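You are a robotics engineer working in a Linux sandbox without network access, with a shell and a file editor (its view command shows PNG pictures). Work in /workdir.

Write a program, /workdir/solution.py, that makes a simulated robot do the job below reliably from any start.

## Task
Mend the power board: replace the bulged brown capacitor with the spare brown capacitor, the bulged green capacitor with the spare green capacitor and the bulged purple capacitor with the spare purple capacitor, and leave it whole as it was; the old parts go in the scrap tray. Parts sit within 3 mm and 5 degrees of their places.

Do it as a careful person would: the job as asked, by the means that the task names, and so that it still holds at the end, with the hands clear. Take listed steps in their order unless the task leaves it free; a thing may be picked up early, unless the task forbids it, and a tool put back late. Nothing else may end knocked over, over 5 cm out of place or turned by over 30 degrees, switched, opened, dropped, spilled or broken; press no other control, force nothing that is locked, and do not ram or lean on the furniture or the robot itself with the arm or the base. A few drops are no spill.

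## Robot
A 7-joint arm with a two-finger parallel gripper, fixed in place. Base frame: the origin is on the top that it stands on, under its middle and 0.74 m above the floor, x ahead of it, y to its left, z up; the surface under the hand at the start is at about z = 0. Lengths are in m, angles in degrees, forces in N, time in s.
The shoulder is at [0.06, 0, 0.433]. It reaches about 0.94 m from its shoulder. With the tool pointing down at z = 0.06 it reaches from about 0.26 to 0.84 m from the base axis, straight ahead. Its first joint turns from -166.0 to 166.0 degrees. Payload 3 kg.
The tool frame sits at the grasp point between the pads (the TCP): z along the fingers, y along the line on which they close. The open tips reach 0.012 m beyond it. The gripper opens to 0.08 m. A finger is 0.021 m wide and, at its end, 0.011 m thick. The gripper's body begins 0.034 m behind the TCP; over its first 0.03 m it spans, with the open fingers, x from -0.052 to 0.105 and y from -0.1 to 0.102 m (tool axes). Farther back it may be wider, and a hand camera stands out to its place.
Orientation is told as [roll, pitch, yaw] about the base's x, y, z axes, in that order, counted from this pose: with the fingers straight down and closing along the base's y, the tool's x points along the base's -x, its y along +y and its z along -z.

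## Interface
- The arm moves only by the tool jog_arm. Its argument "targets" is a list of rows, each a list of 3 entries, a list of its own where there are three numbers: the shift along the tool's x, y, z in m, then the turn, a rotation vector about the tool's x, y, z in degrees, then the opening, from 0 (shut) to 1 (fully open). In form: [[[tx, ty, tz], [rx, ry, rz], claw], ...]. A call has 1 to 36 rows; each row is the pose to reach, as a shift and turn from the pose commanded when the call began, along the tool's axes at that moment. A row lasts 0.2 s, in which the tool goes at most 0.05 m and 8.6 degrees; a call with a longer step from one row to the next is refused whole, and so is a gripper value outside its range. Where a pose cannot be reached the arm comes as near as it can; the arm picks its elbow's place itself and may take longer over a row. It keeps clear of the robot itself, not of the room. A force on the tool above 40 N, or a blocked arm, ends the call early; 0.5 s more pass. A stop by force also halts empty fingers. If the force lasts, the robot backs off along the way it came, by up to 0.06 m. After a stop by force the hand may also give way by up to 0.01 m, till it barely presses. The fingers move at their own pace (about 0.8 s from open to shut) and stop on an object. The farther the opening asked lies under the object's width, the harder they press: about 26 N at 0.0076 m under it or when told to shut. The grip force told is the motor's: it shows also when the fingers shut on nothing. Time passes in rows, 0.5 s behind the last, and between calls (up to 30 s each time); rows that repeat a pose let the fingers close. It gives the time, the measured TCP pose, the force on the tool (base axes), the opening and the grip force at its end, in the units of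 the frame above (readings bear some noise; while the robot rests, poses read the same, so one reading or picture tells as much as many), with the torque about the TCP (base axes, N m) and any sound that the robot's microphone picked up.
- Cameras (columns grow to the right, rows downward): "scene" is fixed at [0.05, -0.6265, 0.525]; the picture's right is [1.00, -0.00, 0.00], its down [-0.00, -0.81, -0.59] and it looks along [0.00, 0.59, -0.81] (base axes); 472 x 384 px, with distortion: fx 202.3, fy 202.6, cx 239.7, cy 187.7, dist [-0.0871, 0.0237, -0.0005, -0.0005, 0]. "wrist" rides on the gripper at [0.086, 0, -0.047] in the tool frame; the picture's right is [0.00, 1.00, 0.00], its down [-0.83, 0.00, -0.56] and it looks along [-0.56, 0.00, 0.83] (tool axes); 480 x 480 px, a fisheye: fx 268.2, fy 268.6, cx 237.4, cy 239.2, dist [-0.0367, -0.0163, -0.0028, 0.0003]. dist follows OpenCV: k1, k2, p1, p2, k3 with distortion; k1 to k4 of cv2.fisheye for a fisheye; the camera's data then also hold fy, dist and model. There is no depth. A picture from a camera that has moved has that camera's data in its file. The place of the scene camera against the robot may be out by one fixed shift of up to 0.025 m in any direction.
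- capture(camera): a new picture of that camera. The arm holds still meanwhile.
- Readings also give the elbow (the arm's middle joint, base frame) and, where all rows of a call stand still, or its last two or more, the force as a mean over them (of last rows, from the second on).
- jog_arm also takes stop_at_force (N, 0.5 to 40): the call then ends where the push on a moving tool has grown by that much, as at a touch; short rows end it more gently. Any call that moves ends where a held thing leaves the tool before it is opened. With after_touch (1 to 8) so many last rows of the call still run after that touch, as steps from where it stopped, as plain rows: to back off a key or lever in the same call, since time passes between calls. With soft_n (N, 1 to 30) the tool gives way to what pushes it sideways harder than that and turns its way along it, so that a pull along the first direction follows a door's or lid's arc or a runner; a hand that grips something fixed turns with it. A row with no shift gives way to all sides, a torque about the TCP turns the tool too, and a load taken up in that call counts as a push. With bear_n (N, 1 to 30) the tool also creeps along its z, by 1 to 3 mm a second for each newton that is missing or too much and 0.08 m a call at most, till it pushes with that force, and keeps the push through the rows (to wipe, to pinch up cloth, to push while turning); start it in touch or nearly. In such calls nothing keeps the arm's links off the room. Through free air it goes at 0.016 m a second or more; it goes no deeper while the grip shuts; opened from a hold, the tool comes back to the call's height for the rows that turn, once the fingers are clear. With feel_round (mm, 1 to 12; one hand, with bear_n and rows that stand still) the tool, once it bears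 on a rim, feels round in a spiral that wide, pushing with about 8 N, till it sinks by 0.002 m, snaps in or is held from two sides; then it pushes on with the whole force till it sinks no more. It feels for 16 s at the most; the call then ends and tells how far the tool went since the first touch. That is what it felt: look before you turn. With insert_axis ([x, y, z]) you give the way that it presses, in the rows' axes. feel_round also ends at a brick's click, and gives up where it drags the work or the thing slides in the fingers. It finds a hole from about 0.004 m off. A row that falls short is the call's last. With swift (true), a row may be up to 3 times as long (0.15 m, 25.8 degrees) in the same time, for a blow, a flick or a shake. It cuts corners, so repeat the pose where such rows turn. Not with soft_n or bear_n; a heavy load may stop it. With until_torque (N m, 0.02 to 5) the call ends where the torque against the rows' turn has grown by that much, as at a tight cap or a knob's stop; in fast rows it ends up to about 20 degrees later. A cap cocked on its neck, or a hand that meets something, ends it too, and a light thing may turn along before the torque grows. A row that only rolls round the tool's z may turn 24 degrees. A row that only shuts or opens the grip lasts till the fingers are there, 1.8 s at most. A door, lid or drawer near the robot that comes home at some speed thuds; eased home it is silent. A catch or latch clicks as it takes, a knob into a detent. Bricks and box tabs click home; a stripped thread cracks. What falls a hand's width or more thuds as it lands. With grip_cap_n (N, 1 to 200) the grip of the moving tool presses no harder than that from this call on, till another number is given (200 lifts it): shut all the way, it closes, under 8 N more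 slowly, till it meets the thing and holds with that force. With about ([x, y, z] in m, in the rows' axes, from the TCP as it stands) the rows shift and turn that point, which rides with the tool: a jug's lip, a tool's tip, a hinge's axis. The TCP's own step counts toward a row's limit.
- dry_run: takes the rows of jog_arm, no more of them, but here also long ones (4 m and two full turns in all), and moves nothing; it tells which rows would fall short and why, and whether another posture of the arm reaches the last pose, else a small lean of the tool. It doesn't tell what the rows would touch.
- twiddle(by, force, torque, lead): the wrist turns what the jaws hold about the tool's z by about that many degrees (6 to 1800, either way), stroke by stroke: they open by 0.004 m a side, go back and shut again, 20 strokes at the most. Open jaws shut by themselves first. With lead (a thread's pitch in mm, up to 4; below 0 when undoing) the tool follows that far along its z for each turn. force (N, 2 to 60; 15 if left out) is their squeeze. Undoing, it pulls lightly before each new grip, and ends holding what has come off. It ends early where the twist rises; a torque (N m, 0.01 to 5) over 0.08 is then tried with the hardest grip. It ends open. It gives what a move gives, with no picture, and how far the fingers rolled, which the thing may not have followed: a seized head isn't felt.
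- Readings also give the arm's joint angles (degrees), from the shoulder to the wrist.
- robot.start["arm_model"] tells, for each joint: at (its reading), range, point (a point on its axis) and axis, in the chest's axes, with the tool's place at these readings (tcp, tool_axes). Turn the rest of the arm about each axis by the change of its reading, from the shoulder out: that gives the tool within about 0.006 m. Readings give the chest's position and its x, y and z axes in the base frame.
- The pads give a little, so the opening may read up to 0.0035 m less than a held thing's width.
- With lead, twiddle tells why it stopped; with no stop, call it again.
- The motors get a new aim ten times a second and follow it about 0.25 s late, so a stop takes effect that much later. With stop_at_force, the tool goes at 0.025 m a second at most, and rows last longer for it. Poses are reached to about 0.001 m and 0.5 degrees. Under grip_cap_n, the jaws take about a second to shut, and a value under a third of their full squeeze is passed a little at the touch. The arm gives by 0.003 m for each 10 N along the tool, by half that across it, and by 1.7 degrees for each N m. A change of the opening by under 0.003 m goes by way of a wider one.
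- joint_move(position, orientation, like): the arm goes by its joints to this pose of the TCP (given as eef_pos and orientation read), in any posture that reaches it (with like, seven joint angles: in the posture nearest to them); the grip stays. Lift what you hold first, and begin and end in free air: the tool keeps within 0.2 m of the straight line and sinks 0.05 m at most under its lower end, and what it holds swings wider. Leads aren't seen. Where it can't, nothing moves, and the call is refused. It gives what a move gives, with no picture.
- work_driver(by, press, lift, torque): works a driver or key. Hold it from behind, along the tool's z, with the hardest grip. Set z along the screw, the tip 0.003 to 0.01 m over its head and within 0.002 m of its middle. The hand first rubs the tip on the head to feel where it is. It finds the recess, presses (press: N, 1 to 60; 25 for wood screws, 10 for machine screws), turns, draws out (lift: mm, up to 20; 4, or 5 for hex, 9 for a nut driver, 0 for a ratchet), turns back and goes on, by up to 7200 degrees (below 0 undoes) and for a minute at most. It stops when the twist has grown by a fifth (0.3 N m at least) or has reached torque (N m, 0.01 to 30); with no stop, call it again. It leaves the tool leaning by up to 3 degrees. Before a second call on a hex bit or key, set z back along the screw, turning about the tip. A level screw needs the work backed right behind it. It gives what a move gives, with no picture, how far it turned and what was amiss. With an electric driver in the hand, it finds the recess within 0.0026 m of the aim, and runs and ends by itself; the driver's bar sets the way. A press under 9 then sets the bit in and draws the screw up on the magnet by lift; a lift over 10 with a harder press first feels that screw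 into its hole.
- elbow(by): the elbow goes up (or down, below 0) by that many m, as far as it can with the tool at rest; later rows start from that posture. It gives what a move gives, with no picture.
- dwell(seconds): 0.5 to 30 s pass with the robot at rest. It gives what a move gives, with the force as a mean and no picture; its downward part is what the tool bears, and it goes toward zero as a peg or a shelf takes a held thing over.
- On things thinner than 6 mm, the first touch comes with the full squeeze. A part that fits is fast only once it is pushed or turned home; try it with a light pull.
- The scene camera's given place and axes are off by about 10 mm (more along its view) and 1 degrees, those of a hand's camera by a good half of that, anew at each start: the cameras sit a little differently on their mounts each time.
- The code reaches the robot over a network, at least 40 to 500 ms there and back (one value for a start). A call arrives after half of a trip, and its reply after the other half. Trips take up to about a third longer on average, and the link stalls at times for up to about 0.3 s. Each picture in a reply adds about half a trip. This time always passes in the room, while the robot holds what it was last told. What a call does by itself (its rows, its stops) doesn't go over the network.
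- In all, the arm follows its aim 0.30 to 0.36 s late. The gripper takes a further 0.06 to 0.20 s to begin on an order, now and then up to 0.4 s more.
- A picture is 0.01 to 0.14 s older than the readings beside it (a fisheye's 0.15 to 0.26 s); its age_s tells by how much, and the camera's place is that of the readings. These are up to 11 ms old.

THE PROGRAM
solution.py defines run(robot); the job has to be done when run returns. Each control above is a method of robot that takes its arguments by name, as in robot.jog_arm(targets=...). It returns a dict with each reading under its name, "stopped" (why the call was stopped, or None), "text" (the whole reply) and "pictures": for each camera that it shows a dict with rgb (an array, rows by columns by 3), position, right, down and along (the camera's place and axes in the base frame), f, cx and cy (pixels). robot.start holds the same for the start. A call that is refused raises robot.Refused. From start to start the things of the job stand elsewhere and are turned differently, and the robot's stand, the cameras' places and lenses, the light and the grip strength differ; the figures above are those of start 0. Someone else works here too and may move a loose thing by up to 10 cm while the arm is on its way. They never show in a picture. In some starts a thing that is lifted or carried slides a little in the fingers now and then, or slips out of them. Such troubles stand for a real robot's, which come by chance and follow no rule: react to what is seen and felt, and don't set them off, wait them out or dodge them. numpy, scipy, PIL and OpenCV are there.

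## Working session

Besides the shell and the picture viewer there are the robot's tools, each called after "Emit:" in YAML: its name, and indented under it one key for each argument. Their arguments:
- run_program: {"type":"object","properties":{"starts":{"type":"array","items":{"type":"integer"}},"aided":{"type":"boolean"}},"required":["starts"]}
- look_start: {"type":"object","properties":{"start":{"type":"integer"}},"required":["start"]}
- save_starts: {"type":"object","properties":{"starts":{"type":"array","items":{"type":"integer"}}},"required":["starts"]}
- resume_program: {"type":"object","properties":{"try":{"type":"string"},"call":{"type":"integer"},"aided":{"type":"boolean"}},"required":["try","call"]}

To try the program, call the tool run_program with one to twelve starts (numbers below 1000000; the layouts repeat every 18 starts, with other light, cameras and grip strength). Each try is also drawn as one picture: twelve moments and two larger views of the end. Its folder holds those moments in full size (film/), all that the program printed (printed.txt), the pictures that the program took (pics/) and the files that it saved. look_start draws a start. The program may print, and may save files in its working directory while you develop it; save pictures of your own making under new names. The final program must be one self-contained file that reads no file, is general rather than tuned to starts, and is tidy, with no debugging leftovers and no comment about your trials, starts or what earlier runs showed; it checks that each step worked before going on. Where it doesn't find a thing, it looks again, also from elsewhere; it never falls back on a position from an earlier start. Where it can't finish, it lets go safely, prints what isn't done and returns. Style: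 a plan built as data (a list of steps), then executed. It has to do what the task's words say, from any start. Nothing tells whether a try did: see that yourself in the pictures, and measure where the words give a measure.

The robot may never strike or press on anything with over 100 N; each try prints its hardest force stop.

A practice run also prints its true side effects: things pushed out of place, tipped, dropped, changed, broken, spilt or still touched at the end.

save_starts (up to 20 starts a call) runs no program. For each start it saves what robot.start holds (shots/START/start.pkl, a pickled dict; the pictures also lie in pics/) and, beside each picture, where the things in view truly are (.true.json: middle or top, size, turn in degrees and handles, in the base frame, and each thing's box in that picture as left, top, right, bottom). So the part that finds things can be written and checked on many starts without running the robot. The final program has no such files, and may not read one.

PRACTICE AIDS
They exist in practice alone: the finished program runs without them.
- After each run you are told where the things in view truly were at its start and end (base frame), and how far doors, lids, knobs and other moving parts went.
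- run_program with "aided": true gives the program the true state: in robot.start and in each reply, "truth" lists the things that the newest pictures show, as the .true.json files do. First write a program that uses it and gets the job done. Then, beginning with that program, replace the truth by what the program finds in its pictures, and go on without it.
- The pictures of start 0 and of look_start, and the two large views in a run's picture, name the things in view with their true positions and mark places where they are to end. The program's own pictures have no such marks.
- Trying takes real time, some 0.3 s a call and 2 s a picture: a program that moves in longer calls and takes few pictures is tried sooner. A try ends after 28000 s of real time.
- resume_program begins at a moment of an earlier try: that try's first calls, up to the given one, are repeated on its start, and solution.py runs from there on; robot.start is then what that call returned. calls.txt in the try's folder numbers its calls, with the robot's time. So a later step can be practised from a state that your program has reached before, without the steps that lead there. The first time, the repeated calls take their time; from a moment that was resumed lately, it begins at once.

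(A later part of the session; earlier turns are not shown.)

Emit:
run_program:
  starts: [1020,1021,1022,1023,1024,1025,1026,1028,1031,1033,1036,1037]

```text
start 1020: the program ran to its end; ended at 673 s after 473 calls; force stops 0; side effects: none; picture: runs/047_start1020/film.png
truly, at the start (base frame, m): dead power board middle [0.276, -0.156, 0.031], turned -77.0 degrees; spare brown capacitor middle [0.419, -0.527, 0.009], turned 133.0 degrees; spare green capacitor middle [0.382, -0.328, 0.023], turned -107.0 degrees; spare purple capacitor middle [0.43, -0.353, 0.006], turned -4.0 degrees; bulged brown capacitor middle [0.234, -0.135, 0.045], turned -77.0 degrees; bulged green capacitor middle [0.289, -0.2, 0.041], turned -77.0 degrees; bulged purple capacitor middle [0.259, -0.242, 0.039], turned -77.0 degrees; scrap top [0.517, -0.274, 0.004], turned -32.0 degrees; spares tray middle [0.395, -0.39, 0.007], turned -45.0 degrees
truly, at the end (base frame, m): dead power board middle [0.276, -0.156, 0.031], turned -77.0 degrees; spare brown capacitor middle [0.234, -0.135, 0.043], turned -77.0 degrees; spare green capacitor middle [0.289, -0.2, 0.04], turned -77.0 degrees; spare purple capacitor middle [0.26, -0.242, 0.038], turned -77.0 degrees; bulged brown capacitor middle [0.51, -0.291, 0.013], turned 135.0 degrees; bulged green capacitor middle [0.473, -0.287, 0.012], turned 82.0 degrees; bulged purple capacitor middle [0.499, -0.239, 0.01], turned -29.0 degrees; scrap top [0.517, -0.274, 0.004], turned -32.0 degrees; spares tray middle [0.395, -0.387, 0.007], turned -43.0 degrees; scrap tray middle [0.517, -0.274, 0.014], turned -32.0 degrees; orange plug middle [0.385, 0.079, 0.009], turned -45.0 degrees; red plug middle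 [0.36, 0.104, 0.009], turned -45.0 degrees; repair leaflet middle [0.618, -0.059, 0.133], turned -53.0 degrees; purple plug middle [0.335, 0.129, 0.009], turned -45.0 degrees; pink plug middle [0.31, 0.153, 0.009], turned -45.0 degrees; white plug middle [0.286, 0.178, 0.009], turned -45.0 degrees
12 of 12 cpu 51 MB 269 []

start 1021: the program ran to its end; ended at 580 s after 467 calls; force stops 0; side effects: none; picture: runs/047_start1021/film.png
truly, at the start (base frame, m): dead power board middle [0.279, 0.171, 0.031], turned 20.0 degrees; spare brown capacitor middle [0.568, 0.404, 0.009], turned -145.0 degrees; spare green capacitor middle [0.568, 0.312, 0.008], turned -129.0 degrees; spare purple capacitor middle [0.618, 0.353, 0.007], turned -176.0 degrees; bulged brown capacitor middle [0.263, 0.127, 0.045], turned 20.0 degrees; bulged green capacitor middle [0.321, 0.189, 0.041], turned 20.0 degrees; bulged purple capacitor middle [0.366, 0.165, 0.039], turned 20.0 degrees; scrap top [0.42, 0.42, 0.004], turned 46.0 degrees; repair leaflet middle [0.172, 0.492, 0.133], turned 44.0 degrees; orange plug middle [0.027, 0.279, 0.009], turned 45.0 degrees; orange lead middle [-0.053, 0.358, 0.006]; red plug middle [0.002, 0.254, 0.009], turned 45.0 degrees; red lead middle [-0.078, 0.334, 0.006]; purple plug middle [-0.023, 0.229, 0.009], turned 45.0 degrees; purple lead middle [-0.103, 0.309, 0.006]; pink plug middle [-0.047, 0.204, 0.009], turned 45.0 degrees
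truly, at the end (base frame, m): dead power board middle [0.279, 0.171, 0.031], turned 20.0 degrees; spare brown capacitor middle [0.263, 0.127, 0.043], turned 20.0 degrees; spare green capacitor middle [0.321, 0.189, 0.04], turned 20.0 degrees; spare purple capacitor middle [0.366, 0.165, 0.038], turned 20.0 degrees; bulged brown capacitor middle [0.42, 0.402, 0.013], turned -17.0 degrees; scrap top [0.42, 0.42, 0.004], turned 46.0 degrees; spares tray middle [0.484, 0.293, 0.007], turned 55.0 degrees; scrap tray middle [0.42, 0.42, 0.014], turned 46.0 degrees; repair leaflet middle [0.172, 0.492, 0.133], turned 44.0 degrees; orange plug middle [0.027, 0.279, 0.009], turned 45.0 degrees; red plug middle [0.002, 0.254, 0.009], turned 45.0 degrees; orange lead middle [-0.053, 0.358, 0.006]
12 of 12 cpu 51 MB 270 []

start 1022: the program ran to its end; ended at 584 s after 497 calls; force stops 0; side effects: none; picture: runs/047_start1022/film.png
truly, at the start (base frame, m): dead power board middle [0.3, -0.01, 0.031], turned -3.0 degrees; spare brown capacitor middle [0.462, -0.148, 0.009], turned -51.0 degrees; spare green capacitor middle [0.474, -0.013, 0.008], turned 94.0 degrees; spare purple capacitor middle [0.538, -0.186, 0.006], turned 48.0 degrees; bulged brown capacitor middle [0.268, -0.044, 0.045], turned -3.0 degrees; bulged green capacitor middle [0.346, -0.011, 0.041], turned -3.0 degrees; bulged purple capacitor middle [0.378, -0.05, 0.039], turned -3.0 degrees; scrap top [0.598, 0.04, 0.004], turned -4.0 degrees; repair leaflet middle [0.483, 0.317, 0.133], turned 0.0 degrees; dusting brush middle [0.73, 0.283, 0.065], turned 180.0 degrees; dust blower middle [0.735, 0.213, 0.059], turned 180.0 degrees; scrap tray middle [0.598, 0.04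, 0.014], turned -4.0 degrees; screen spray middle [0.8, 0.283, 0.062], turned 0.0 degrees; swab tube middle [0.805, 0.213, 0.047], turned 0.0 degrees; orange plug middle [0.216, 0.228, 0.009], turned 0.0 degrees; orange lead middle [0.216, 0.341, 0.006]
truly, at the end (base frame, m): dead power board middle [0.3, -0.01, 0.031], turned -3.0 degrees; spare brown capacitor middle [0.268, -0.044, 0.043], turned -3.0 degrees; spare green capacitor middle [0.346, -0.011, 0.04], turned -3.0 degrees; spare purple capacitor middle [0.378, -0.05, 0.038], turned -4.0 degrees; bulged brown capacitor middle [0.606, 0.053, 0.013], turned -150.0 degrees; scrap top [0.598, 0.04, 0.004], turned -4.0 degrees; spares tray middle [0.555, -0.097, 0.007], turned 0.0 degrees; orange plug middle [0.216, 0.228, 0.009], turned 0.0 degrees; scrap tray middle [0.598, 0.04, 0.014], turned -4.0 degrees; red plug middle [0.181, 0.228, 0.009], turned 0.0 degrees; purple plug middle [0.146, 0.228, 0.009], turned 0.0 degrees; repair leaflet middle [0.483, 0.317, 0.133], turned 0.0 degrees; pink plug middle [0.111, 0.228, 0.009], turned 0.0 degrees; orange lead middle [0.216, 0.341, 0.006]; red lead middle [0.181, 0.341, 0.006]; purple lead middle [0.146, 0.341, 0.006]
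12 of 12 cpu 57 MB 270 ['the spare brown capacitor is no longer where it was']

start 1023: the program ran to its end; ended at 560 s after 434 calls; force stops 0; side effects: none; picture: runs/047_start1023/film.png
truly, at the start (base frame, m): dead power board middle [0.314, -0.056, 0.031], turned -25.0 degrees; spare brown capacitor middle [0.734, -0.166, 0.009], turned -108.0 degrees; spare green capacitor middle [0.709, -0.091, 0.008], turned 107.0 degrees; spare purple capacitor middle [0.691, -0.048, 0.006], turned 95.0 degrees; bulged brown capacitor middle [0.271, -0.076, 0.045], turned -25.0 degrees; bulged green capacitor middle [0.356, -0.074, 0.041], turned -25.0 degrees; bulged purple capacitor middle [0.371, -0.123, 0.039], turned -25.0 degrees; scrap top [0.604, 0.064, 0.004], turned 21.0 degrees; scrap tray middle [0.604, 0.064, 0.014], turned 21.0 degrees; spares tray middle [0.611, -0.095, 0.007], turned 14.0 degrees; repair leaflet middle [0.483, 0.292, 0.133], turned -5.0 degrees; dust blower middle [0.735, 0.213, 0.059], turned 180.0 degrees
truly, at the end (base frame, m): dead power board middle [0.314, -0.056, 0.031], turned -25.0 degrees; spare brown capacitor middle [0.272, -0.077, 0.043], turned -25.0 degrees; spare green capacitor middle [0.356, -0.074, 0.04], turned -25.0 degrees; spare purple capacitor middle [0.371, -0.123, 0.038], turned -26.0 degrees; bulged brown capacitor middle [0.578, 0.08, 0.013], turned -155.0 degrees; bulged green capacitor middle [0.617, 0.066, 0.012], turned -62.0 degrees; scrap top [0.604, 0.064, 0.004], turned 21.0 degrees; spares tray middle [0.611, -0.094, 0.007], turned 14.0 degrees; scrap tray middle [0.604, 0.064, 0.014], turned 21.0 degrees; orange plug middle [0.216, 0.228, 0.009], turned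 0.0 degrees; repair leaflet middle [0.483, 0.292, 0.133], turned -5.0 degrees; red plug middle [0.181, 0.228, 0.009], turned 0.0 degrees; purple plug middle [0.146, 0.228, 0.009], turned 0.0 degrees; pink plug middle [0.111, 0.228, 0.009], turned 0.0 degrees
12 of 12 cpu 45 MB 267 []

start 1024: the program ran to its end; ended at 793 s after 533 calls; force stops 0; side effects: none; picture: runs/047_start1024/film.png
truly, at the start (base frame, m): dead power board middle [0.32, 0.073, 0.031], turned 26.0 degrees; spare brown capacitor middle [0.586, -0.065, 0.009], turned 69.0 degrees; spare green capacitor middle [0.644, -0.08, 0.008], turned 179.0 degrees; spare purple capacitor middle [0.665, 0.044, 0.006], turned 85.0 degrees; bulged brown capacitor middle [0.309, 0.027, 0.045], turned 26.0 degrees; bulged green capacitor middle [0.36, 0.095, 0.041], turned 26.0 degrees; bulged purple capacitor middle [0.407, 0.076, 0.039], turned 26.0 degrees; scrap top [0.583, 0.174, 0.004], turned 13.0 degrees; spares tray middle [0.558, 0.023, 0.007], turned -1.0 degrees; scrap tray middle [0.583, 0.174, 0.014], turned 13.0 degrees
truly, at the end (base frame, m): dead power board middle [0.32, 0.073, 0.031], turned 26.0 degrees; spare brown capacitor middle [0.309, 0.027, 0.043], turned 26.0 degrees; spare green capacitor middle [0.36, 0.095, 0.04], turned 26.0 degrees; spare purple capacitor middle [0.407, 0.076, 0.038], turned 26.0 degrees; bulged brown capacitor middle [0.575, 0.189, 0.013], turned 31.0 degrees; bulged purple capacitor middle [0.541, 0.159, 0.01], turned 62.0 degrees; scrap top [0.583, 0.174, 0.004], turned 13.0 degrees; spares tray middle [0.558, 0.023, 0.007], turned -1.0 degrees; scrap tray middle [0.583, 0.174, 0.014], turned 13.0 degrees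; repair leaflet middle [0.475, 0.384, 0.133], turned 6.0 degrees; orange plug middle [0.216, 0.328, 0.009], turned 0.0 degrees; red plug middle [0.181, 0.328, 0.009], turned 0.0 degrees; purple plug middle [0.146, 0.328, 0.009], turned 0.0 degrees; pink plug middle [0.111, 0.328, 0.009], turned 0.0 degrees; white plug middle [0.076, 0.328, 0.009], turned 0.0 degrees; orange lead middle [0.216, 0.441, 0.006]
12 of 12 cpu 59 MB 274 ['the spare brown capacitor does not show from its sides']

start 1025: the program ran to its end; ended at 631 s after 488 calls; force stops 0; side effects: none; picture: runs/047_start1025/film.png
truly, at the start (base frame, m): dead power board middle [0.212, -0.204, 0.031], turned -79.0 degrees; spare brown capacitor middle [0.391, -0.57, 0.009], turned -104.0 degrees; spare green capacitor middle [0.253, -0.388, 0.008], turned 74.0 degrees; spare purple capacitor middle [0.284, -0.499, 0.006], turned 77.0 degrees; bulged brown capacitor middle [0.171, -0.181, 0.045], turned -79.0 degrees; bulged green capacitor middle [0.223, -0.248, 0.041], turned -79.0 degrees; bulged purple capacitor middle [0.192, -0.289, 0.039], turned -79.0 degrees; scrap top [0.464, -0.371, 0.004], turned -41.0 degrees; repair leaflet middle [0.557, -0.123, 0.133], turned -40.0 degrees; scrap tray middle [0.464, -0.371, 0.014], turned -41.0 degrees; orange plug middle [0.314, 0.008, 0.009], turned -45.0 degrees; red plug middle [0.289, 0.033, 0.009], turned -45.0 degrees; dust blower middle [0.67, -0.369, 0.059], turned 135.0 degrees; dusting brush middle [0.716, -0.316, 0.065], turned 135.0 degrees; orange lead middle [0.394, 0.088, 0.006]; spares tray middle [0.35, -0.45, 0.007], turned -46.0 degrees
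truly, at the end (base frame, m): dead power board middle [0.212, -0.204, 0.031], turned -79.0 degrees; spare brown capacitor middle [0.171, -0.181, 0.043], turned -79.0 degrees; spare green capacitor middle [0.223, -0.249, 0.04], turned -79.0 degrees; spare purple capacitor middle [0.192, -0.289, 0.038], turned -79.0 degrees; bulged brown capacitor middle [0.474, -0.366, 0.013], turned -176.0 degrees; bulged green capacitor middle [0.42, -0.347, 0.012], turned 77.0 degrees; bulged purple capacitor middle [0.468, -0.411, 0.01], turned 105.0 degrees; scrap top [0.464, -0.371, 0.004], turned -41.0 degrees; spares tray middle [0.349, -0.449, 0.007], turned -46.0 degrees; scrap tray middle [0.464, -0.371, 0.014], turned -41.0 degrees; orange plug middle [0.314, 0.008, 0.009], turned -45.0 degrees; red plug middle [0.289, 0.033, 0.009], turned -45.0 degrees; repair leaflet middle [0.557, -0.123, 0.133], turned -40.0 degrees; purple plug middle [0.264, 0.058, 0.009], turned -45.0 degrees; pink plug middle [0.24, 0.083, 0.009], turned -45.0 degrees; white plug middle [0.215, 0.107, 0.009], turned -45.0 degrees
12 of 12 cpu 55 MB 269 []

start 1026: the program ran to its end; ended at 565 s after 475 calls; force stops 0; side effects: none; picture: runs/047_start1026/film.png
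truly, at the start (base frame, m): dead power board middle [0.132, -0.31, 0.031], turned -88.0 degrees; spare brown capacitor middle [-0.025, -0.457, 0.009], turned 95.0 degrees; spare green capacitor middle [0.081, -0.522, 0.008], turned -114.0 degrees; spare purple capacitor middle [0.057, -0.653, 0.006], turned 5.0 degrees; bulged brown capacitor middle [0.095, -0.282, 0.045], turned -88.0 degrees; bulged green capacitor middle [0.136, -0.356, 0.041], turned -88.0 degrees; bulged purple capacitor middle [0.099, -0.392, 0.039], turned -88.0 degrees; scrap top [0.168, -0.542, 0.004], turned -92.0 degrees; repair leaflet middle [0.417, -0.479, 0.133], turned -80.0 degrees; orange lead middle [0.441, -0.216, 0.006]; orange plug middle [0.328, -0.216, 0.009], turned -90.0 degrees; red lead middle [0.441, -0.181, 0.006]; red plug middle [0.328, -0.181, 0.009], turned -90.0 degrees; purple lead middle [0.441, -0.146, 0.006]; purple plug middle [0.328, -0.146, 0.009], turned -90.0 degrees; orange plug middle [0.554, -0.216, 0.009], turned -90.0 degrees
truly, at the end (base frame, m): dead power board middle [0.132, -0.31, 0.031], turned -88.0 degrees; spare brown capacitor middle [0.095, -0.282, 0.043], turned -88.0 degrees; spare green capacitor middle [0.136, -0.357, 0.04], turned -88.0 degrees; spare purple capacitor middle [0.099, -0.392, 0.038], turned -88.0 degrees; bulged green capacitor middle [0.199, -0.516, 0.012], turned -106.0 degrees; scrap tray middle [0.168, -0.542, 0.014], turned -92.0 degrees; orange plug middle [0.328, -0.216, 0.009], turned -90.0 degrees; red plug middle [0.328, -0.181, 0.009], turned -90.0 degrees; spares tray middle [-0.027, -0.592, 0.007], turned -105.0 degrees; repair leaflet middle [0.417, -0.479, 0.133], turned -80.0 degrees; purple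 plug middle [0.328, -0.146, 0.009], turned -90.0 degrees; pink plug middle [0.328, -0.111, 0.009], turned -90.0 degrees; white plug middle [0.328, -0.076, 0.009], turned -90.0 degrees; orange lead middle [0.441, -0.216, 0.006]; red lead middle [0.441, -0.181, 0.006]; green plug middle [0.328, -0.041, 0.009], turned -90.0 degrees
12 of 12 cpu 53 MB 269 []

start 1028: the program ran to its end; ended at 763 s after 577 calls; force stops 0; side effects: none; picture: runs/047_start1028/film.png
truly, at the start (base frame, m): dead power board middle [0.304, -0.003, 0.031], turned -19.0 degrees; spare brown capacitor middle [0.698, -0.089, 0.009], turned 180.0 degrees; spare green capacitor middle [0.484, -0.149, 0.023], turned -55.0 degrees; spare purple capacitor middle [0.632, -0.053, 0.006], turned -173.0 degrees; bulged brown capacitor middle [0.264, -0.028, 0.045], turned -19.0 degrees; bulged green capacitor middle [0.349, -0.016, 0.041], turned -19.0 degrees; bulged purple capacitor middle [0.368, -0.063, 0.039], turned -19.0 degrees; scrap top [0.57, 0.069, 0.004], turned -24.0 degrees; scrap tray middle [0.57, 0.069, 0.014], turned -24.0 degrees; spares tray middle [0.552, -0.136, 0.007], turned 6.0 degrees; repair leaflet middle [0.472, 0.301, 0.133], turned -5.0 degrees; dust blower middle [0.735, 0.213, 0.059], turned 180.0 degrees
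truly, at the end (base frame, m): dead power board middle [0.304, -0.003, 0.031], turned -19.0 degrees; spare brown capacitor middle [0.264, -0.028, 0.043], turned -19.0 degrees; spare green capacitor middle [0.349, -0.017, 0.04], turned -19.0 degrees; spare purple capacitor middle [0.368, -0.063, 0.038], turned -19.0 degrees; bulged brown capacitor middle [0.582, 0.05, 0.013], turned -149.0 degrees; bulged green capacitor middle [0.524, 0.072, 0.012], turned 121.0 degrees; scrap top [0.57, 0.069, 0.004], turned -24.0 degrees; scrap tray middle [0.57, 0.069, 0.014], turned -24.0 degrees; spares tray middle [0.551, -0.136, 0.007], turned 6.0 degrees; orange plug middle [0.216, 0.228, 0.009], turned 0.0 degrees; red plug middle [0.181, 0.228, 0.009], turned 0.0 degrees; repair leaflet middle [0.472, 0.301, 0.133], turned -5.0 degrees; purple plug middle [0.146, 0.228, 0.009], turned 0.0 degrees; pink plug middle [0.111, 0.228, 0.009], turned 0.0 degrees; orange lead middle [0.216, 0.341, 0.006]; red lead middle [0.181, 0.341, 0.006]
12 of 12 cpu 60 MB 273 ['the arm finds no clear way there']

start 1031: the program ran to its end; ended at 675 s after 507 calls; force stops 0; side effects: none; picture: runs/047_start1031/film.png
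truly, at the start (base frame, m): dead power board middle [0.297, 0.108, 0.031], turned -24.0 degrees; spare brown capacitor middle [0.459, -0.021, 0.009], turned -19.0 degrees; spare green capacitor middle [0.724, 0.064, 0.008], turned 37.0 degrees; spare purple capacitor middle [0.422, -0.048, 0.006], turned -91.0 degrees; bulged brown capacitor middle [0.255, 0.087, 0.045], turned -24.0 degrees; bulged green capacitor middle [0.34, 0.091, 0.041], turned -24.0 degrees; bulged purple capacitor middle [0.356, 0.043, 0.039], turned -24.0 degrees; scrap top [0.589, 0.175, 0.004], turned -9.0 degrees; repair leaflet middle [0.476, 0.38, 0.133], turned 5.0 degrees; scrap tray middle [0.589, 0.175, 0.014], turned -9.0 degrees; dusting brush middle [0.73, 0.383, 0.065], turned 180.0 degrees; dust blower middle [0.735, 0.313, 0.059], turned 180.0 degrees; orange plug middle [0.216, 0.328, 0.009], turned 0.0 degrees; orange lead middle [0.216, 0.441, 0.006]; red plug middle [0.181, 0.328, 0.009], turned 0.0 degrees
truly, at the end (base frame, m): dead power board middle [0.297, 0.108, 0.031], turned -24.0 degrees; spare brown capacitor middle [0.255, 0.087, 0.043], turned -24.0 degrees; spare green capacitor middle [0.34, 0.091, 0.04], turned -24.0 degrees; spare purple capacitor middle [0.356, 0.043, 0.038], turned -23.0 degrees; bulged brown capacitor middle [0.584, 0.16, 0.013], turned 166.0 degrees; bulged green capacitor middle [0.542, 0.183, 0.012], turned 121.0 degrees; bulged purple capacitor middle [0.621, 0.194, 0.01], turned 15.0 degrees; scrap top [0.589, 0.175, 0.004], turned -9.0 degrees; spares tray middle [0.561, 0.011, 0.007], turned 5.0 degrees; orange plug middle [0.216, 0.328, 0.009], turned 0.0 degrees; scrap tray middle [0.589, 0.175, 0.014], turned -9.0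 degrees; repair leaflet middle [0.476, 0.38, 0.133], turned 5.0 degrees; red plug middle [0.181, 0.328, 0.009], turned 0.0 degrees; purple plug middle [0.146, 0.328, 0.009], turned 0.0 degrees; pink plug middle [0.111, 0.328, 0.009], turned 0.0 degrees; white plug middle [0.076, 0.328, 0.009], turned 0.0 degrees
12 of 12 cpu 56 MB 270 []

start 1033: the program ran to its end; ended at 743 s after 586 calls; force stops 0; side effects: none; picture: runs/047_start1033/film.png
truly, at the start (base frame, m): dead power board middle [0.298, 0.02, 0.031], turned -13.0 degrees; spare brown capacitor middle [0.697, -0.048, 0.009], turned -95.0 degrees; spare green capacitor middle [0.68, -0.182, 0.008], turned -118.0 degrees; spare purple capacitor middle [0.778, -0.008, 0.007], turned -16.0 degrees; bulged brown capacitor middle [0.26, -0.008, 0.045], turned -13.0 degrees; bulged green capacitor middle [0.343, 0.012, 0.041], turned -13.0 degrees; bulged purple capacitor middle [0.368, -0.033, 0.039], turned -13.0 degrees; scrap top [0.526, 0.048, 0.004], turned 13.0 degrees; scrap tray middle [0.526, 0.048, 0.014], turned 13.0 degrees; repair leaflet middle [0.472, 0.282, 0.133], turned 6.0 degrees; spares tray middle [0.525, -0.096, 0.007], turned -2.0 degrees; dust blower middle [0.735, 0.213, 0.059], turned 180.0 degrees; orange plug middle [0.216, 0.228, 0.009], turned 0.0 degrees
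truly, at the end (base frame, m): dead power board middle [0.298, 0.02, 0.031], turned -13.0 degrees; spare brown capacitor middle [0.26, -0.008, 0.043], turned -13.0 degrees; spare green capacitor middle [0.343, 0.012, 0.04], turned -13.0 degrees; spare purple capacitor middle [0.367, -0.033, 0.038], turned -13.0 degrees; bulged brown capacitor middle [0.525, 0.039, 0.013], turned -104.0 degrees; bulged green capacitor middle [0.546, 0.082, 0.012], turned -149.0 degrees; bulged purple capacitor middle [0.572, 0.047, 0.01], turned -65.0 degrees; scrap top [0.526, 0.048, 0.004], turned 13.0 degrees; scrap tray middle [0.526, 0.048, 0.014], turned 13.0 degrees; spares tray middle [0.525, -0.096, 0.007], turned -2.0 degrees; repair leaflet middle [0.472, 0.282, 0.133], turned 6.0 degrees; orange plug middle [0.216, 0.228, 0.009], turned 0.0 degrees; red plug middle [0.181, 0.228, 0.009], turned 0.0 degrees; purple plug middle [0.146, 0.228, 0.009], turned 0.0 degrees; pink plug middle [0.111, 0.228, 0.009], turned 0.0 degrees; orange lead middle [0.216, 0.341, 0.006]
12 of 12 cpu 64 MB 271 ['the arm finds no clear way there']

start 1036: the program ran to its end; ended at 718 s after 471 calls; force stops 0; side effects: none; picture: runs/047_start1036/film.png
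truly, at the start (base frame, m): dead power board middle [0.321, 0.029, 0.031], turned 22.0 degrees; spare brown capacitor middle [0.526, -0.162, 0.009], turned -85.0 degrees; spare green capacitor middle [0.69, -0.095, 0.008], turned -149.0 degrees; spare purple capacitor middle [0.771, -0.044, 0.007], turned -45.0 degrees; bulged brown capacitor middle [0.306, -0.015, 0.045], turned 22.0 degrees; bulged green capacitor middle [0.363, 0.048, 0.041], turned 22.0 degrees; bulged purple capacitor middle [0.409, 0.025, 0.039], turned 22.0 degrees; scrap top [0.598, 0.024, 0.004], turned 168.0 degrees; spares tray middle [0.555, -0.097, 0.007], turned 0.0 degrees; scrap tray middle [0.598, 0.024, 0.014], turned 168.0 degrees
truly, at the end (base frame, m): dead power board middle [0.321, 0.029, 0.031], turned 22.0 degrees; spare brown capacitor middle [0.306, -0.015, 0.043], turned 22.0 degrees; spare green capacitor middle [0.363, 0.048, 0.04], turned 22.0 degrees; spare purple capacitor middle [0.408, 0.025, 0.038], turned 22.0 degrees; bulged brown capacitor middle [0.633, 0.031, 0.013], turned -59.0 degrees; bulged green capacitor middle [0.579, 0.049, 0.012], turned 2.0 degrees; bulged purple capacitor middle [0.58, 0.02, 0.01], turned 62.0 degrees; scrap top [0.598, 0.024, 0.004], turned 168.0 degrees; spares tray middle [0.556, -0.097, 0.007], turned 0.0 degrees; scrap tray middle [0.598, 0.024, 0.014], turned 168.0 degrees; repair leaflet middle [0.482, 0.296, 0.133], turned -7.0 degrees; orange plug middle [0.216, 0.228, 0.009], turned 0.0 degrees; red plug middle [0.181, 0.228, 0.009], turned 0.0 degrees; purple plug middle [0.146, 0.228, 0.009], turned 0.0 degrees; pink plug middle [0.111, 0.228, 0.009], turned 0.0 degrees; orange lead middle [0.216, 0.341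, 0.006]
12 of 12 cpu 54 MB 270 []

start 1037: the program ran to its end; ended at 644 s after 506 calls; force stops 0; side effects: none; picture: runs/047_start1037/film.png
truly, at the start (base frame, m): dead power board middle [0.319, 0.103, 0.031], turned -24.0 degrees; spare brown capacitor middle [0.697, 0.046, 0.009], turned 122.0 degrees; spare green capacitor middle [0.669, -0.079, 0.008], turned 161.0 degrees; spare purple capacitor middle [0.348, -0.067, 0.006], turned 156.0 degrees; bulged brown capacitor middle [0.277, 0.082, 0.045], turned -24.0 degrees; bulged green capacitor middle [0.362, 0.087, 0.041], turned -24.0 degrees; bulged purple capacitor middle [0.378, 0.038, 0.039], turned -24.0 degrees; scrap top [0.591, 0.143, 0.004], turned -19.0 degrees; scrap tray middle [0.591, 0.143, 0.014], turned -19.0 degrees; repair leaflet middle [0.471, 0.385, 0.133], turned 1.0 degrees; spares tray middle [0.552, -0.025, 0.007], turned -2.0 degrees; orange plug middle [0.216, 0.328, 0.009], turned 0.0 degrees; dust blower middle [0.735, 0.313, 0.059], turned 180.0 degrees; dusting brush middle [0.73, 0.383, 0.065], turned 180.0 degrees; orange lead middle [0.216, 0.441, 0.006]; swab tube middle [0.805, 0.313, 0.047], turned 0.0 degrees
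truly, at the end (base frame, m): dead power board middle [0.319, 0.103, 0.031], turned -23.0 degrees; spare brown capacitor middle [0.276, 0.082, 0.043], turned -23.0 degrees; spare green capacitor middle [0.361, 0.087, 0.04], turned -23.0 degrees; spare purple capacitor middle [0.377, 0.038, 0.038], turned -24.0 degrees; bulged brown capacitor middle [0.61, 0.153, 0.013], turned 166.0 degrees; bulged green capacitor middle [0.559, 0.126, 0.012], turned 120.0 degrees; bulged purple capacitor middle [0.57, 0.163, 0.01], turned -114.0 degrees; scrap top [0.591, 0.143, 0.004], turned -19.0 degrees; spares tray middle [0.552, -0.025, 0.007], turned -2.0 degrees; scrap tray middle [0.591, 0.143, 0.014], turned -19.0 degrees; repair leaflet middle [0.471, 0.385, 0.133], turned 1.0 degrees; orange plug middle [0.216, 0.328, 0.009], turned 0.0 degrees; red plug middle [0.181, 0.328, 0.009], turned 0.0 degrees; purple plug middle [0.146, 0.328, 0.009], turned 0.0 degrees; pink plug middle [0.111, 0.328, 0.009], turned 0.0 degrees; white plug middle [0.076, 0.328, 0.009], turned 0.0 degrees
12 of 12 cpu 54 MB 274 []
```

View /workdir/runs/047_start1028/film.png

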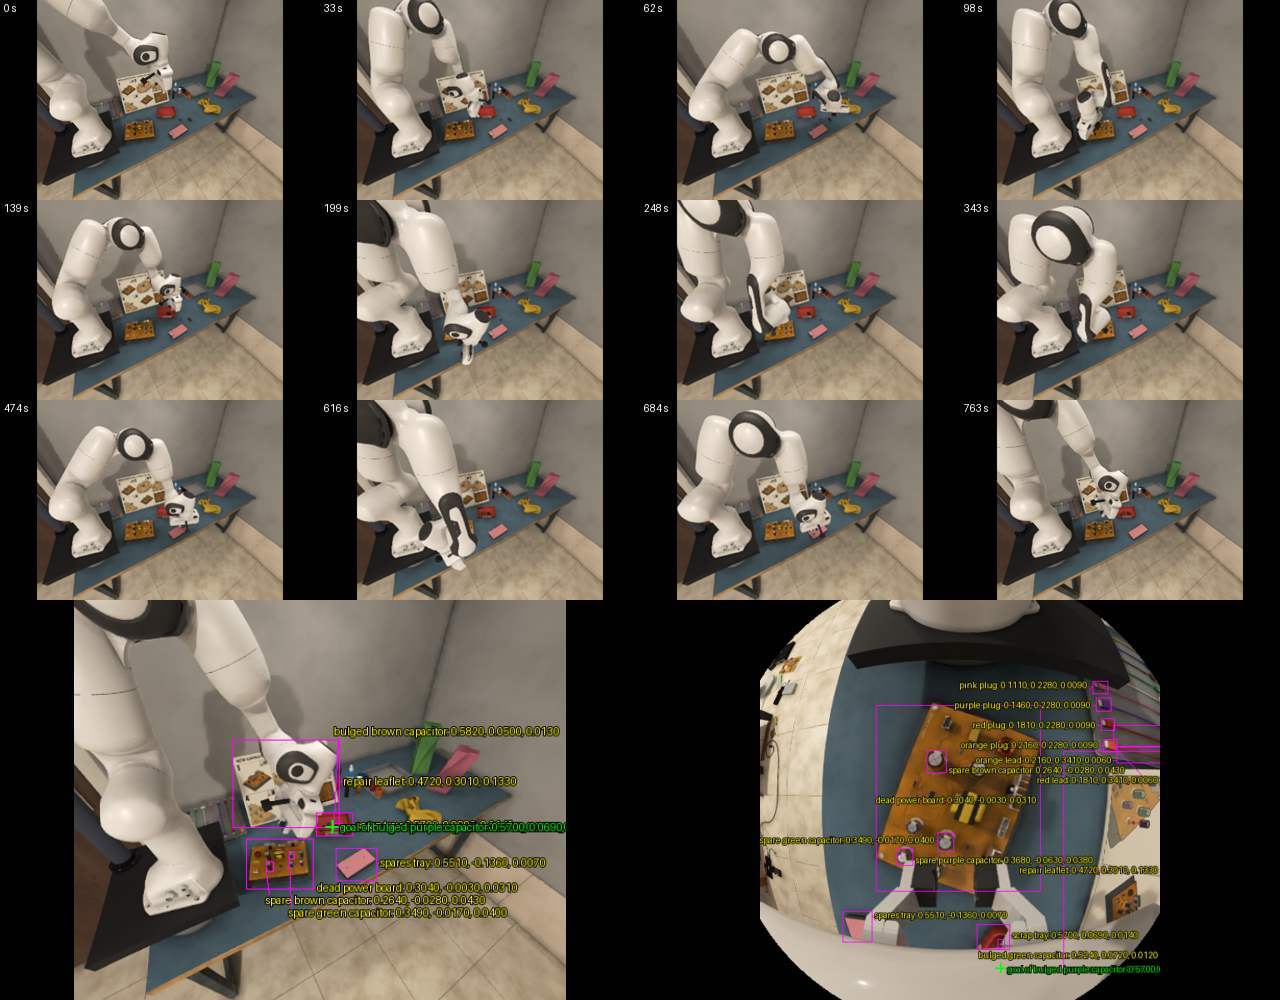

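```bash
cd /workdir/dev; mkdir -p ../v/bak047; cp s?_*.py ../v/bak047/; for r in 1028 1033 1024; do echo "#### $r"; python tr.py 047_start$r/ -q | grep -v "fit_rim\|top_tint\|track \|find_holes" | grep -B14 -A8 "no clear way\|does not show" | cut -c1-190; done; cat s2_motion.py
```

```text
#### 1028
273 joint_move REFUSED it found no way there; nothing moved
275 joint_move REFUSED it found no way there; nothing moved
277 joint_move REFUSED it found no way there; nothing moved
278 joint_move REFUSED it found no way there; nothing moved
280 joint_move REFUSED it found no way there; nothing moved
282 joint_move REFUSED it found no way there; nothing moved
284 joint_move REFUSED it found no way there; nothing moved
285 joint_move REFUSED it found no way there; nothing moved
286 joint_move REFUSED it found no way there; nothing moved
287 joint_move REFUSED it found no way there; nothing moved
288 joint_move REFUSED it found no way there; nothing moved
292 joint_move REFUSED it found no way there; nothing moved
293 joint_move REFUSED it found no way there; nothing moved
295 joint_move REFUSED it found no way there; nothing moved
296 >>> the arm finds no clear way there
297 == recover ()
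299 == take_spare (brown)
300 == stand_spare_up (brown)
301 == turn_spare_for_socket (brown)
302 == stand_in_foam ()
316 == plug (foam ((0 0) (0.04 0)) (0 180))
324     locate_grip (grip([-3.4  0.4 -2.8] l0.1 r98.1) 0.629)
325     find_roll (grip([-3.4  0.4 -2.8] l0.1 r98.2) 0.893)
#### 1033
270 joint_move REFUSED it found no way there; nothing moved
272 joint_move REFUSED it found no way there; nothing moved
274 joint_move REFUSED it found no way there; nothing moved
275 joint_move REFUSED it found no way there; nothing moved
276 joint_move REFUSED it found no way there; nothing moved
280 joint_move REFUSED it found no way there; nothing moved
282 joint_move REFUSED it found no way there; nothing moved
284 joint_move REFUSED it found no way there; nothing moved
286 joint_move REFUSED it found no way there; nothing moved
288 joint_move REFUSED it found no way there; nothing moved
289 joint_move REFUSED it found no way there; nothing moved
291 joint_move REFUSED it found no way there; nothing moved
292 joint_move REFUSED it found no way there; nothing moved
294 joint_move REFUSED it found no way there; nothing moved
295 >>> the arm finds no clear way there
296 == recover ()
298 == take_spare (brown)
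299 == stand_spare_up (brown)
300 == turn_spare_for_socket (brown)
301 == stand_in_foam ()
302   dry: would fall short: row 1 (row 1: joint 7 at its end (1 is at the shoulder); short by 0.136 m and 62.0 degrees; another posture of the arm reaches the l
315 == plug (foam ((0 0) (-0.04 0)) (0 180))
324     locate_grip (grip([-3.2 -0.4 -3.7] l-0.2 r68.0) 0.499)
#### 1024
149 == scrap_old (brown)
161 == inspect ((bulged brown) [583.6 174.2  38. ])
172     fit_can (can(brown [573.2 190.5  12. ] 120) 0.83)
174 >>> Done: put the bulged brown capacitor in the scrap tray
175 == take_spare (brown)
176 == pick_up ((spare brown))
183     fit_can (can(brown [583.  -63.7   9.8] 159) 0.7)
188 == stand_spare_up (brown)
189 == lay_at_edge ()
197     track_edge [0.  1.6 0. ]
202 == take_by_top ((spare brown))
203 == find_stripe ((spare brown))
204   dry: would fall short: row 1 (row 1: joint 5, 7 at its end (1 is at the shoulder); short by 0.015 m and 40.0 degrees; another posture of the arm reaches th
216     fit_can (can(brown [413.1 -73.    5.9] -93) -0.145)
217 >>> the spare brown capacitor does not show from its sides
218 == recover ()
221 == take_spare (brown)
222 == pick_up ((spare brown))
223 == inspect ((spare brown) [409.2 -76.    9. ])
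234     fit_can (can(brown [427.3 -28.5   9.7] 82) 0.78)
242     fit_can (can(brown [427.5 -28.6   9.7] -98) 0.576)
247 == stand_spare_up (brown)
248 == lay_at_edge ()
# --------------------------------------------------------------------------- the arm

FULL_OPENING = 0.08
FINGER_TIP = 0.012
FINGER_HALF_WIDTH = 0.0105
FINGER_PROFILE = ((FINGER_TIP, 0.011), (0.002, 0.012), (-0.0035, 0.022), (-0.012, 0.022), (-0.024, 0.027))
ROBOT_STAND = [
    Block(np.array([0.0, 0.05]), 0.0, (0.152, 0.177), 0.101),
    Block(np.array([0.02, 0.0]), 0.0, (0.115, 0.095), 0.24, rounding=0.07),
    Block(np.array([0.06, 0.0]), 0.0, (0.075, 0.075), 0.5, rounding=0.075),
]


def spheres(xs, ys, zs, radius):
    centres = lattice(xs, ys, zs).reshape(-1, 3)
    return np.column_stack([centres, np.full(len(centres), radius)])


HAND = np.vstack([
    spheres([-0.012, 0.012], np.linspace(-0.092, 0.092, 15), [-0.044], 0.012),
    spheres([0.0], np.linspace(-0.074, 0.074, 7), [-0.072], 0.034),
    spheres([-0.037], [-0.015, 0.015], [-0.077, -0.1], 0.02),
    spheres([0.094], [0.0], [-0.057], 0.023),
    spheres([0.07], [0.0], [-0.082], 0.016),
    spheres([0.045], [0.0], [-0.1], 0.02),
    spheres([0.0], [0.0], [-0.125], 0.06),
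    spheres([0.0], [0.0], [-0.18, -0.24], 0.07),
])
NO_LOAD = np.zeros((0, 4))


@lru_cache
def fingers(opening, count=3):
    """Points on the two fingers, in the tool frame."""
    across = np.linspace(-FINGER_HALF_WIDTH, FINGER_HALF_WIDTH, count)
    return np.vstack([spheres(across, side * (opening / 2 + np.linspace(0, thickness, count)), [z], 0.0)
                      for z, thickness in FINGER_PROFILE for side in (-1, 1)])


class Kinematics:
    """The arm's geometry; every method works on many postures at once."""

    def __init__(self, start):
        model, chest, origin = start["arm_model"], np.array(start["chest axes"]).T, np.array(start["chest position"])
        self.reference = np.array(model["at"])
        self.low, self.high = np.array(model["range"]).T
        self.points = np.array(model["point"]) @ chest.T + origin
        self.axes = np.array(model["axis"]) @ chest.T
        self.axes /= np.linalg.norm(self.axes, axis=1, keepdims=True)
        self.tcp = chest @ model["tcp"] + origin
        self.tool = Rotation.from_matrix(chest @ np.array(model["tool_axes"]).T).as_matrix()

    def forward(self, postures):
        """TCP, tool axes, joint points and joint axes."""
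        rotation, shift = np.tile(np.eye(3), (len(postures), 1, 1)), np.zeros((len(postures), 3))
        points, axes = [], []
        for point, axis, angle in zip(self.points, self.axes, (postures - self.reference).T):
            points.append(rotation @ point + shift)
            axes.append(rotation @ axis)
            rotation = rotation @ turn_by(angle[:, None] * axis)
            shift = points[-1] - rotation @ point
        return rotation @ self.tcp + shift, rotation @ self.tool, np.stack(points, 1), np.stack(axes, 1)

    def pose(self, posture):
        tcp, tool = self.forward(posture[None])[:2]
        return tcp[0], tool[0]

    def solve(self, postures, pose, rounds, centring=0.0):
        """Bring the postures to the pose by least joint motion; also tell which of them got there."""
        for done in range(rounds + 1):
            tcp, tool, points, axes = self.forward(postures)
            error = np.hstack([pose[0] - tcp, 0.2 * np.radians(turn_vector(pose[1] @ tool.transpose(0, 2, 1)))])
            if done == rounds:
                return postures, np.linalg.norm(error, axis=1) < 5e-4
            rates = np.concatenate([np.cross(axes, tcp[:, None] - points), 0.2 * axes], 2)
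            inverse = rates @ np.linalg.inv(rates.transpose(0, 2, 1) @ rates + 2e-5 * np.eye(6))
            push = np.maximum(self.low + 20 - postures, 0) - np.maximum(postures - self.high + 20, 0)
            push = np.radians(push) * (centring if done < rounds - 4 else 0.0)
            error -= np.einsum("njk,nj->nk", rates, push)
            change = np.degrees(np.einsum("njk,nk->nj", inverse, error) + push)
            change *= 25 / np.maximum(np.abs(change).max(1, keepdims=True), 25)
            postures = np.clip(postures + change, self.low, self.high)

    def postures_for(self, pose, present):
        """A spread of postures that reach the pose."""
        bearing = heading_of(pose[0] - self.points[0])
        seeds = [[bearing - swivel, 25, swivel, 130, forearm, 25, hand]
                 for swivel in (-30, 0, 30) for forearm in range(-150, 151, 50) for hand in (-160, -80, 0, 80)]
        postures, reached = self.solve(np.vstack([present, seeds]), pose, 24, centring=0.3)
        postures = postures[reached & (np.abs(postures[:, 2]) < 100)]
        return postures[np.unique(np.round(postures / 12), axis=0, return_index=True)[1]]

    def strain(self, postures):
        """How awkward each posture is: joints near their ends, the elbow low or to the side."""
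        room = np.minimum(postures - self.low, self.high - postures)
        elbow = self.forward(postures)[2][:, 3]
        swivel = np.abs(postures[:, 2]) / 60 + np.maximum(0.55 - elbow[:, 2], 0) * 10
        return (np.maximum(1 - room / 20, 0) ** 2).sum(1) * 3 + swivel + np.where(room.min(1) < 2.5, np.inf, 0)

    def body(self, postures, carried):
        """Sphere centres and radii of the hand, of the tool-frame spheres `carried`, and of wrist and forearm."""
        tcp, tool, points, _ = self.forward(postures)
        riding = np.vstack([HAND, carried])
        share = np.linspace(0, 1, 5)[:, None]
        forearm = points[:, None, 4] * (1 - share) + points[:, None, 3] * share
        centres = np.concatenate([tcp[:, None] + riding[:, :3] @ tool.transpose(0, 2, 1), forearm], 1)
        return centres, np.concatenate([riding[:, 3], [0.09, 0.09, 0.075, 0.075, 0.09]])


class Arm:
    """Moves the robot.  `bench.distance(points)` tells how far points are from what stands about."""

    def __init__(self, robot, bench):
        self.robot, self.bench = robot, bench
        self.kinematics = Kinematics(robot.start)
        self.random = np.random.default_rng(0)
        self.load = NO_LOAD  # spheres (tool frame) that cover what is held, each as wide as that is
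        self.blocked = []    # postures in which the arm met something
        self.jaws = min(robot.start["opening"], FULL_OPENING)
        self.read(robot.start)

    def read(self, reply, aim=None):
        """Take in a reply and see that the load is still held.  Rows count from the aim; a stop resets it."""
        self.position, self.axes = np.array(reply["eef_pos"]), axes_from_angles(reply["orientation"])
        self.posture, self.opening = np.array(reply["joint angles"]), reply["opening"]
        self.force = np.array(reply.get("mean force", reply["contact_force"]))
        self.stopped, self.heard = bool(reply["stopped"]), str(reply.get("heard") or "")
        self.aim = self.pose if aim is None or self.stopped or np.linalg.norm(aim[0] - self.position) > 0.004 else aim
        if len(self.load) and self.jaws == 0 and self.opening < 2 * self.load[0, 3] - 0.005:
            self.load = NO_LOAD
            raise Slipped("the fingers are empty")

    @property
    def pose(self):
        return self.position, self.axes

    # ---- planning

    def gaps(self, postures, opening=None):
        """Least distance to anything for each posture: of hand and arm, and of the fingers with their load."""
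        carried = np.vstack([fingers(self.opening if opening is None else opening), self.load])
        centres, radii = self.kinematics.body(postures, carried)
        gap = self.bench.distance(centres) - radii
        for block in ROBOT_STAND:
            gap[:, :-3] = np.minimum(gap[:, :-3], block.distance(centres[:, :-3]) - radii[:-3])
        for posture in self.blocked:
            gap[:, 0] = np.minimum(gap[:, 0], (np.abs(postures - posture)[:, :4].max(1) - 4) / 500)
        front = np.zeros(len(radii), bool)
        front[len(HAND):len(HAND) + len(carried)] = True
        return gap[:, ~front].min(1), gap[:, front].min(1)

    def options(self, way, opening=None, margin=0.004):
        """Postures, with their costs and best first, from which the tool can be jogged along a list of poses."""
        starts = self.kinematics.postures_for(way[0], self.posture)
        if not len(starts):
            return []
        postures, worst = starts, self.kinematics.strain(starts)
        body, front = self.gaps(starts, opening)
        worst[front < 0.006] = np.inf
        for start, end in zip(way, way[1:]):
            for pose in between(start, end, 0.015):
                postures, reached = self.kinematics.solve(postures, pose, 3)
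                worst = np.maximum(worst, np.where(reached, self.kinematics.strain(postures), np.inf))
                body = np.minimum(body, self.gaps(postures, opening)[0])
        cost = worst + np.abs(starts - self.posture).max(1) / 150 + np.maximum(1 - body / 0.025, 0) * 2
        cost[body < margin] = np.inf
        return [(cost[k], starts[k]) for k in np.argsort(cost) if np.isfinite(cost[k])]

    def route_gap(self, route):
        """The least clearance along straight joint motions, with less asked close to the two ends."""
        postures = np.vstack([np.linspace(a, b, int(np.abs(b - a).max() / 3) + 2) for a, b in zip(route, route[1:])])
        gap = np.minimum(*self.gaps(postures))
        from_start, from_end = (np.abs(postures - end).max(1) for end in (route[0], route[-1]))
        wanted = np.minimum(0.02, np.minimum(0.7 * gap[0] + from_start * 3e-4, 0.7 * gap[-1] + from_end * 3e-4))
        return (gap - wanted + 1e-3).min()

    def raised(self, posture, rise):
        position, axes = self.kinematics.pose(posture)
        outward = level(heading_of(position)) * rise * self.random.uniform(0, 0.6)
        return self.kinematics.solve(posture[None], (position + rise * UP + outward, axes), 8)[0][0]

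    def route_to(self, goal, direct):
        routes = [[self.posture, goal]] if direct else []
        for rise in np.linspace(0.03, 0.3, 12):
            first, last = self.raised(self.posture, rise), self.raised(goal, rise)
            middle = self.raised((first + last) / 2 + self.random.normal(0, rise * 40, 7), rise / 2)
            routes += [[self.posture, self.raised((self.posture + goal) / 2, rise), goal],
                       [self.posture, first, last, goal], [self.posture, first, middle, last, goal]]
        if len(self.load):
            routes.sort(key=self.overhang)
        return next((route for route in routes if self.route_gap(route) > 0), None)

    def overhang(self, route):
        """How far a route takes the load out over the floor."""
        postures = np.vstack([np.linspace(a, b, 12) for a, b in zip(route, route[1:])])
        return max(self.bench.table.distance_in_plan(self.kinematics.forward(postures)[0]).max(), 0.0)

    # ---- moving

    def swing(self, posture, pose=None, splits=2):
        """One straight joint motion, in halves if the robot refuses it whole; tell whether it was made."""
        aim = pose or self.kinematics.pose(posture)
        try:
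            self.read(self.robot.joint_move(position=aim[0].tolist(), orientation=angles_from_axes(aim[1]).tolist(),
                                            like=posture.tolist()), aim)
        except self.robot.Refused:
            return (splits > 0 and self.swing((self.posture + posture) / 2, None, splits - 1)
                    and (self.stopped or self.swing(posture, aim, splits - 1)))
        return True

    def travel(self, goal, pose):
        """Go through free air to the posture that holds the pose; tell whether the arm got there."""
        for attempt in range(3):
            route = self.route_to(goal, direct=attempt == 0)
            if route is None:
                return False
            stops = [stop for a, b in zip(route, route[1:])
                     for stop in np.linspace(a, b, int(np.abs(b - a).max() / 70) + 2)[1:]]
            for stop in stops:
                before, last = self.posture, stop is stops[-1]
                if not self.swing(stop, pose if last else None):
                    break
                if self.stopped:
                    self.rest()
                    self.blocked.append(self.posture)
                    self.swing(before)
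                    raise Setback("the arm was stopped on its way")
                if last:
                    return True
                if np.abs(self.posture - stop).max() > 10:
                    break
        return False

    def rows(self, poses):
        origin, frame = self.aim
        return [[(frame.T @ (position - origin)).tolist(), turn_vector(frame.T @ axes).tolist(),
                 self.jaws / FULL_OPENING] for position, axes in poses]

    def shortfall(self, poses):
        """Why the tool would not get along these poses; empty if it would."""
        return str(self.robot.dry_run(targets=self.rows(poses)).get("would fall short") or "")

    def can_hold(self, pose):
        """Whether some posture holds the tool at the pose, clear of the robot itself."""
        shortfall = self.shortfall([pose])
        return not shortfall or "another posture" in shortfall

    def reach(self, ways, opening=None, margin=0.004):
        """Go to the start of the best of several (penalty, list of poses); return that one's index."""
        ranked = sorted((cost + penalty, index, rank, posture) for index, (penalty, way) in enumerate(ways)
                        for rank, (cost, posture) in enumerate(self.options(way, opening, margin)[:3]))
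        held = lru_cache(lambda index: self.can_hold(ways[index][1][-1]))
        for _, index, _, posture in islice((entry for entry in ranked if held(entry[1])), 8):
            way = ways[index][1]
            if self.travel(posture, way[0]) and (len(way) == 1 or not self.shortfall(way[1:])):
                return index
        raise NoWay("the arm finds no clear way there")

    def jog(self, position, axes=None, step=0.03, **options):
        """Move the tool straight to a pose; tell whether it got there unhindered."""
        goal = (np.asarray(position, float), self.aim[1] if axes is None else axes)
        while True:
            poses = between(self.aim, goal, step)
            self.read(self.robot.jog_arm(targets=self.rows(poses[:36]), **options), poses[:36][-1])
            if self.stopped or len(poses) <= 36:
                return not self.stopped and np.linalg.norm(self.position - goal[0]) < 0.005

    def set_jaws(self, opening, **options):
        self.jaws = min(opening, FULL_OPENING)
        self.read(self.robot.jog_arm(targets=self.rows([self.aim]), **options), self.aim)

    def bear_down(self, force, **options):
        """Push along the tool with this force."""
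        self.read(self.robot.jog_arm(targets=self.rows([self.aim] * 3), bear_n=force, **options))

    def rest(self):
        self.read(self.robot.dwell(seconds=0.5), self.aim)
```

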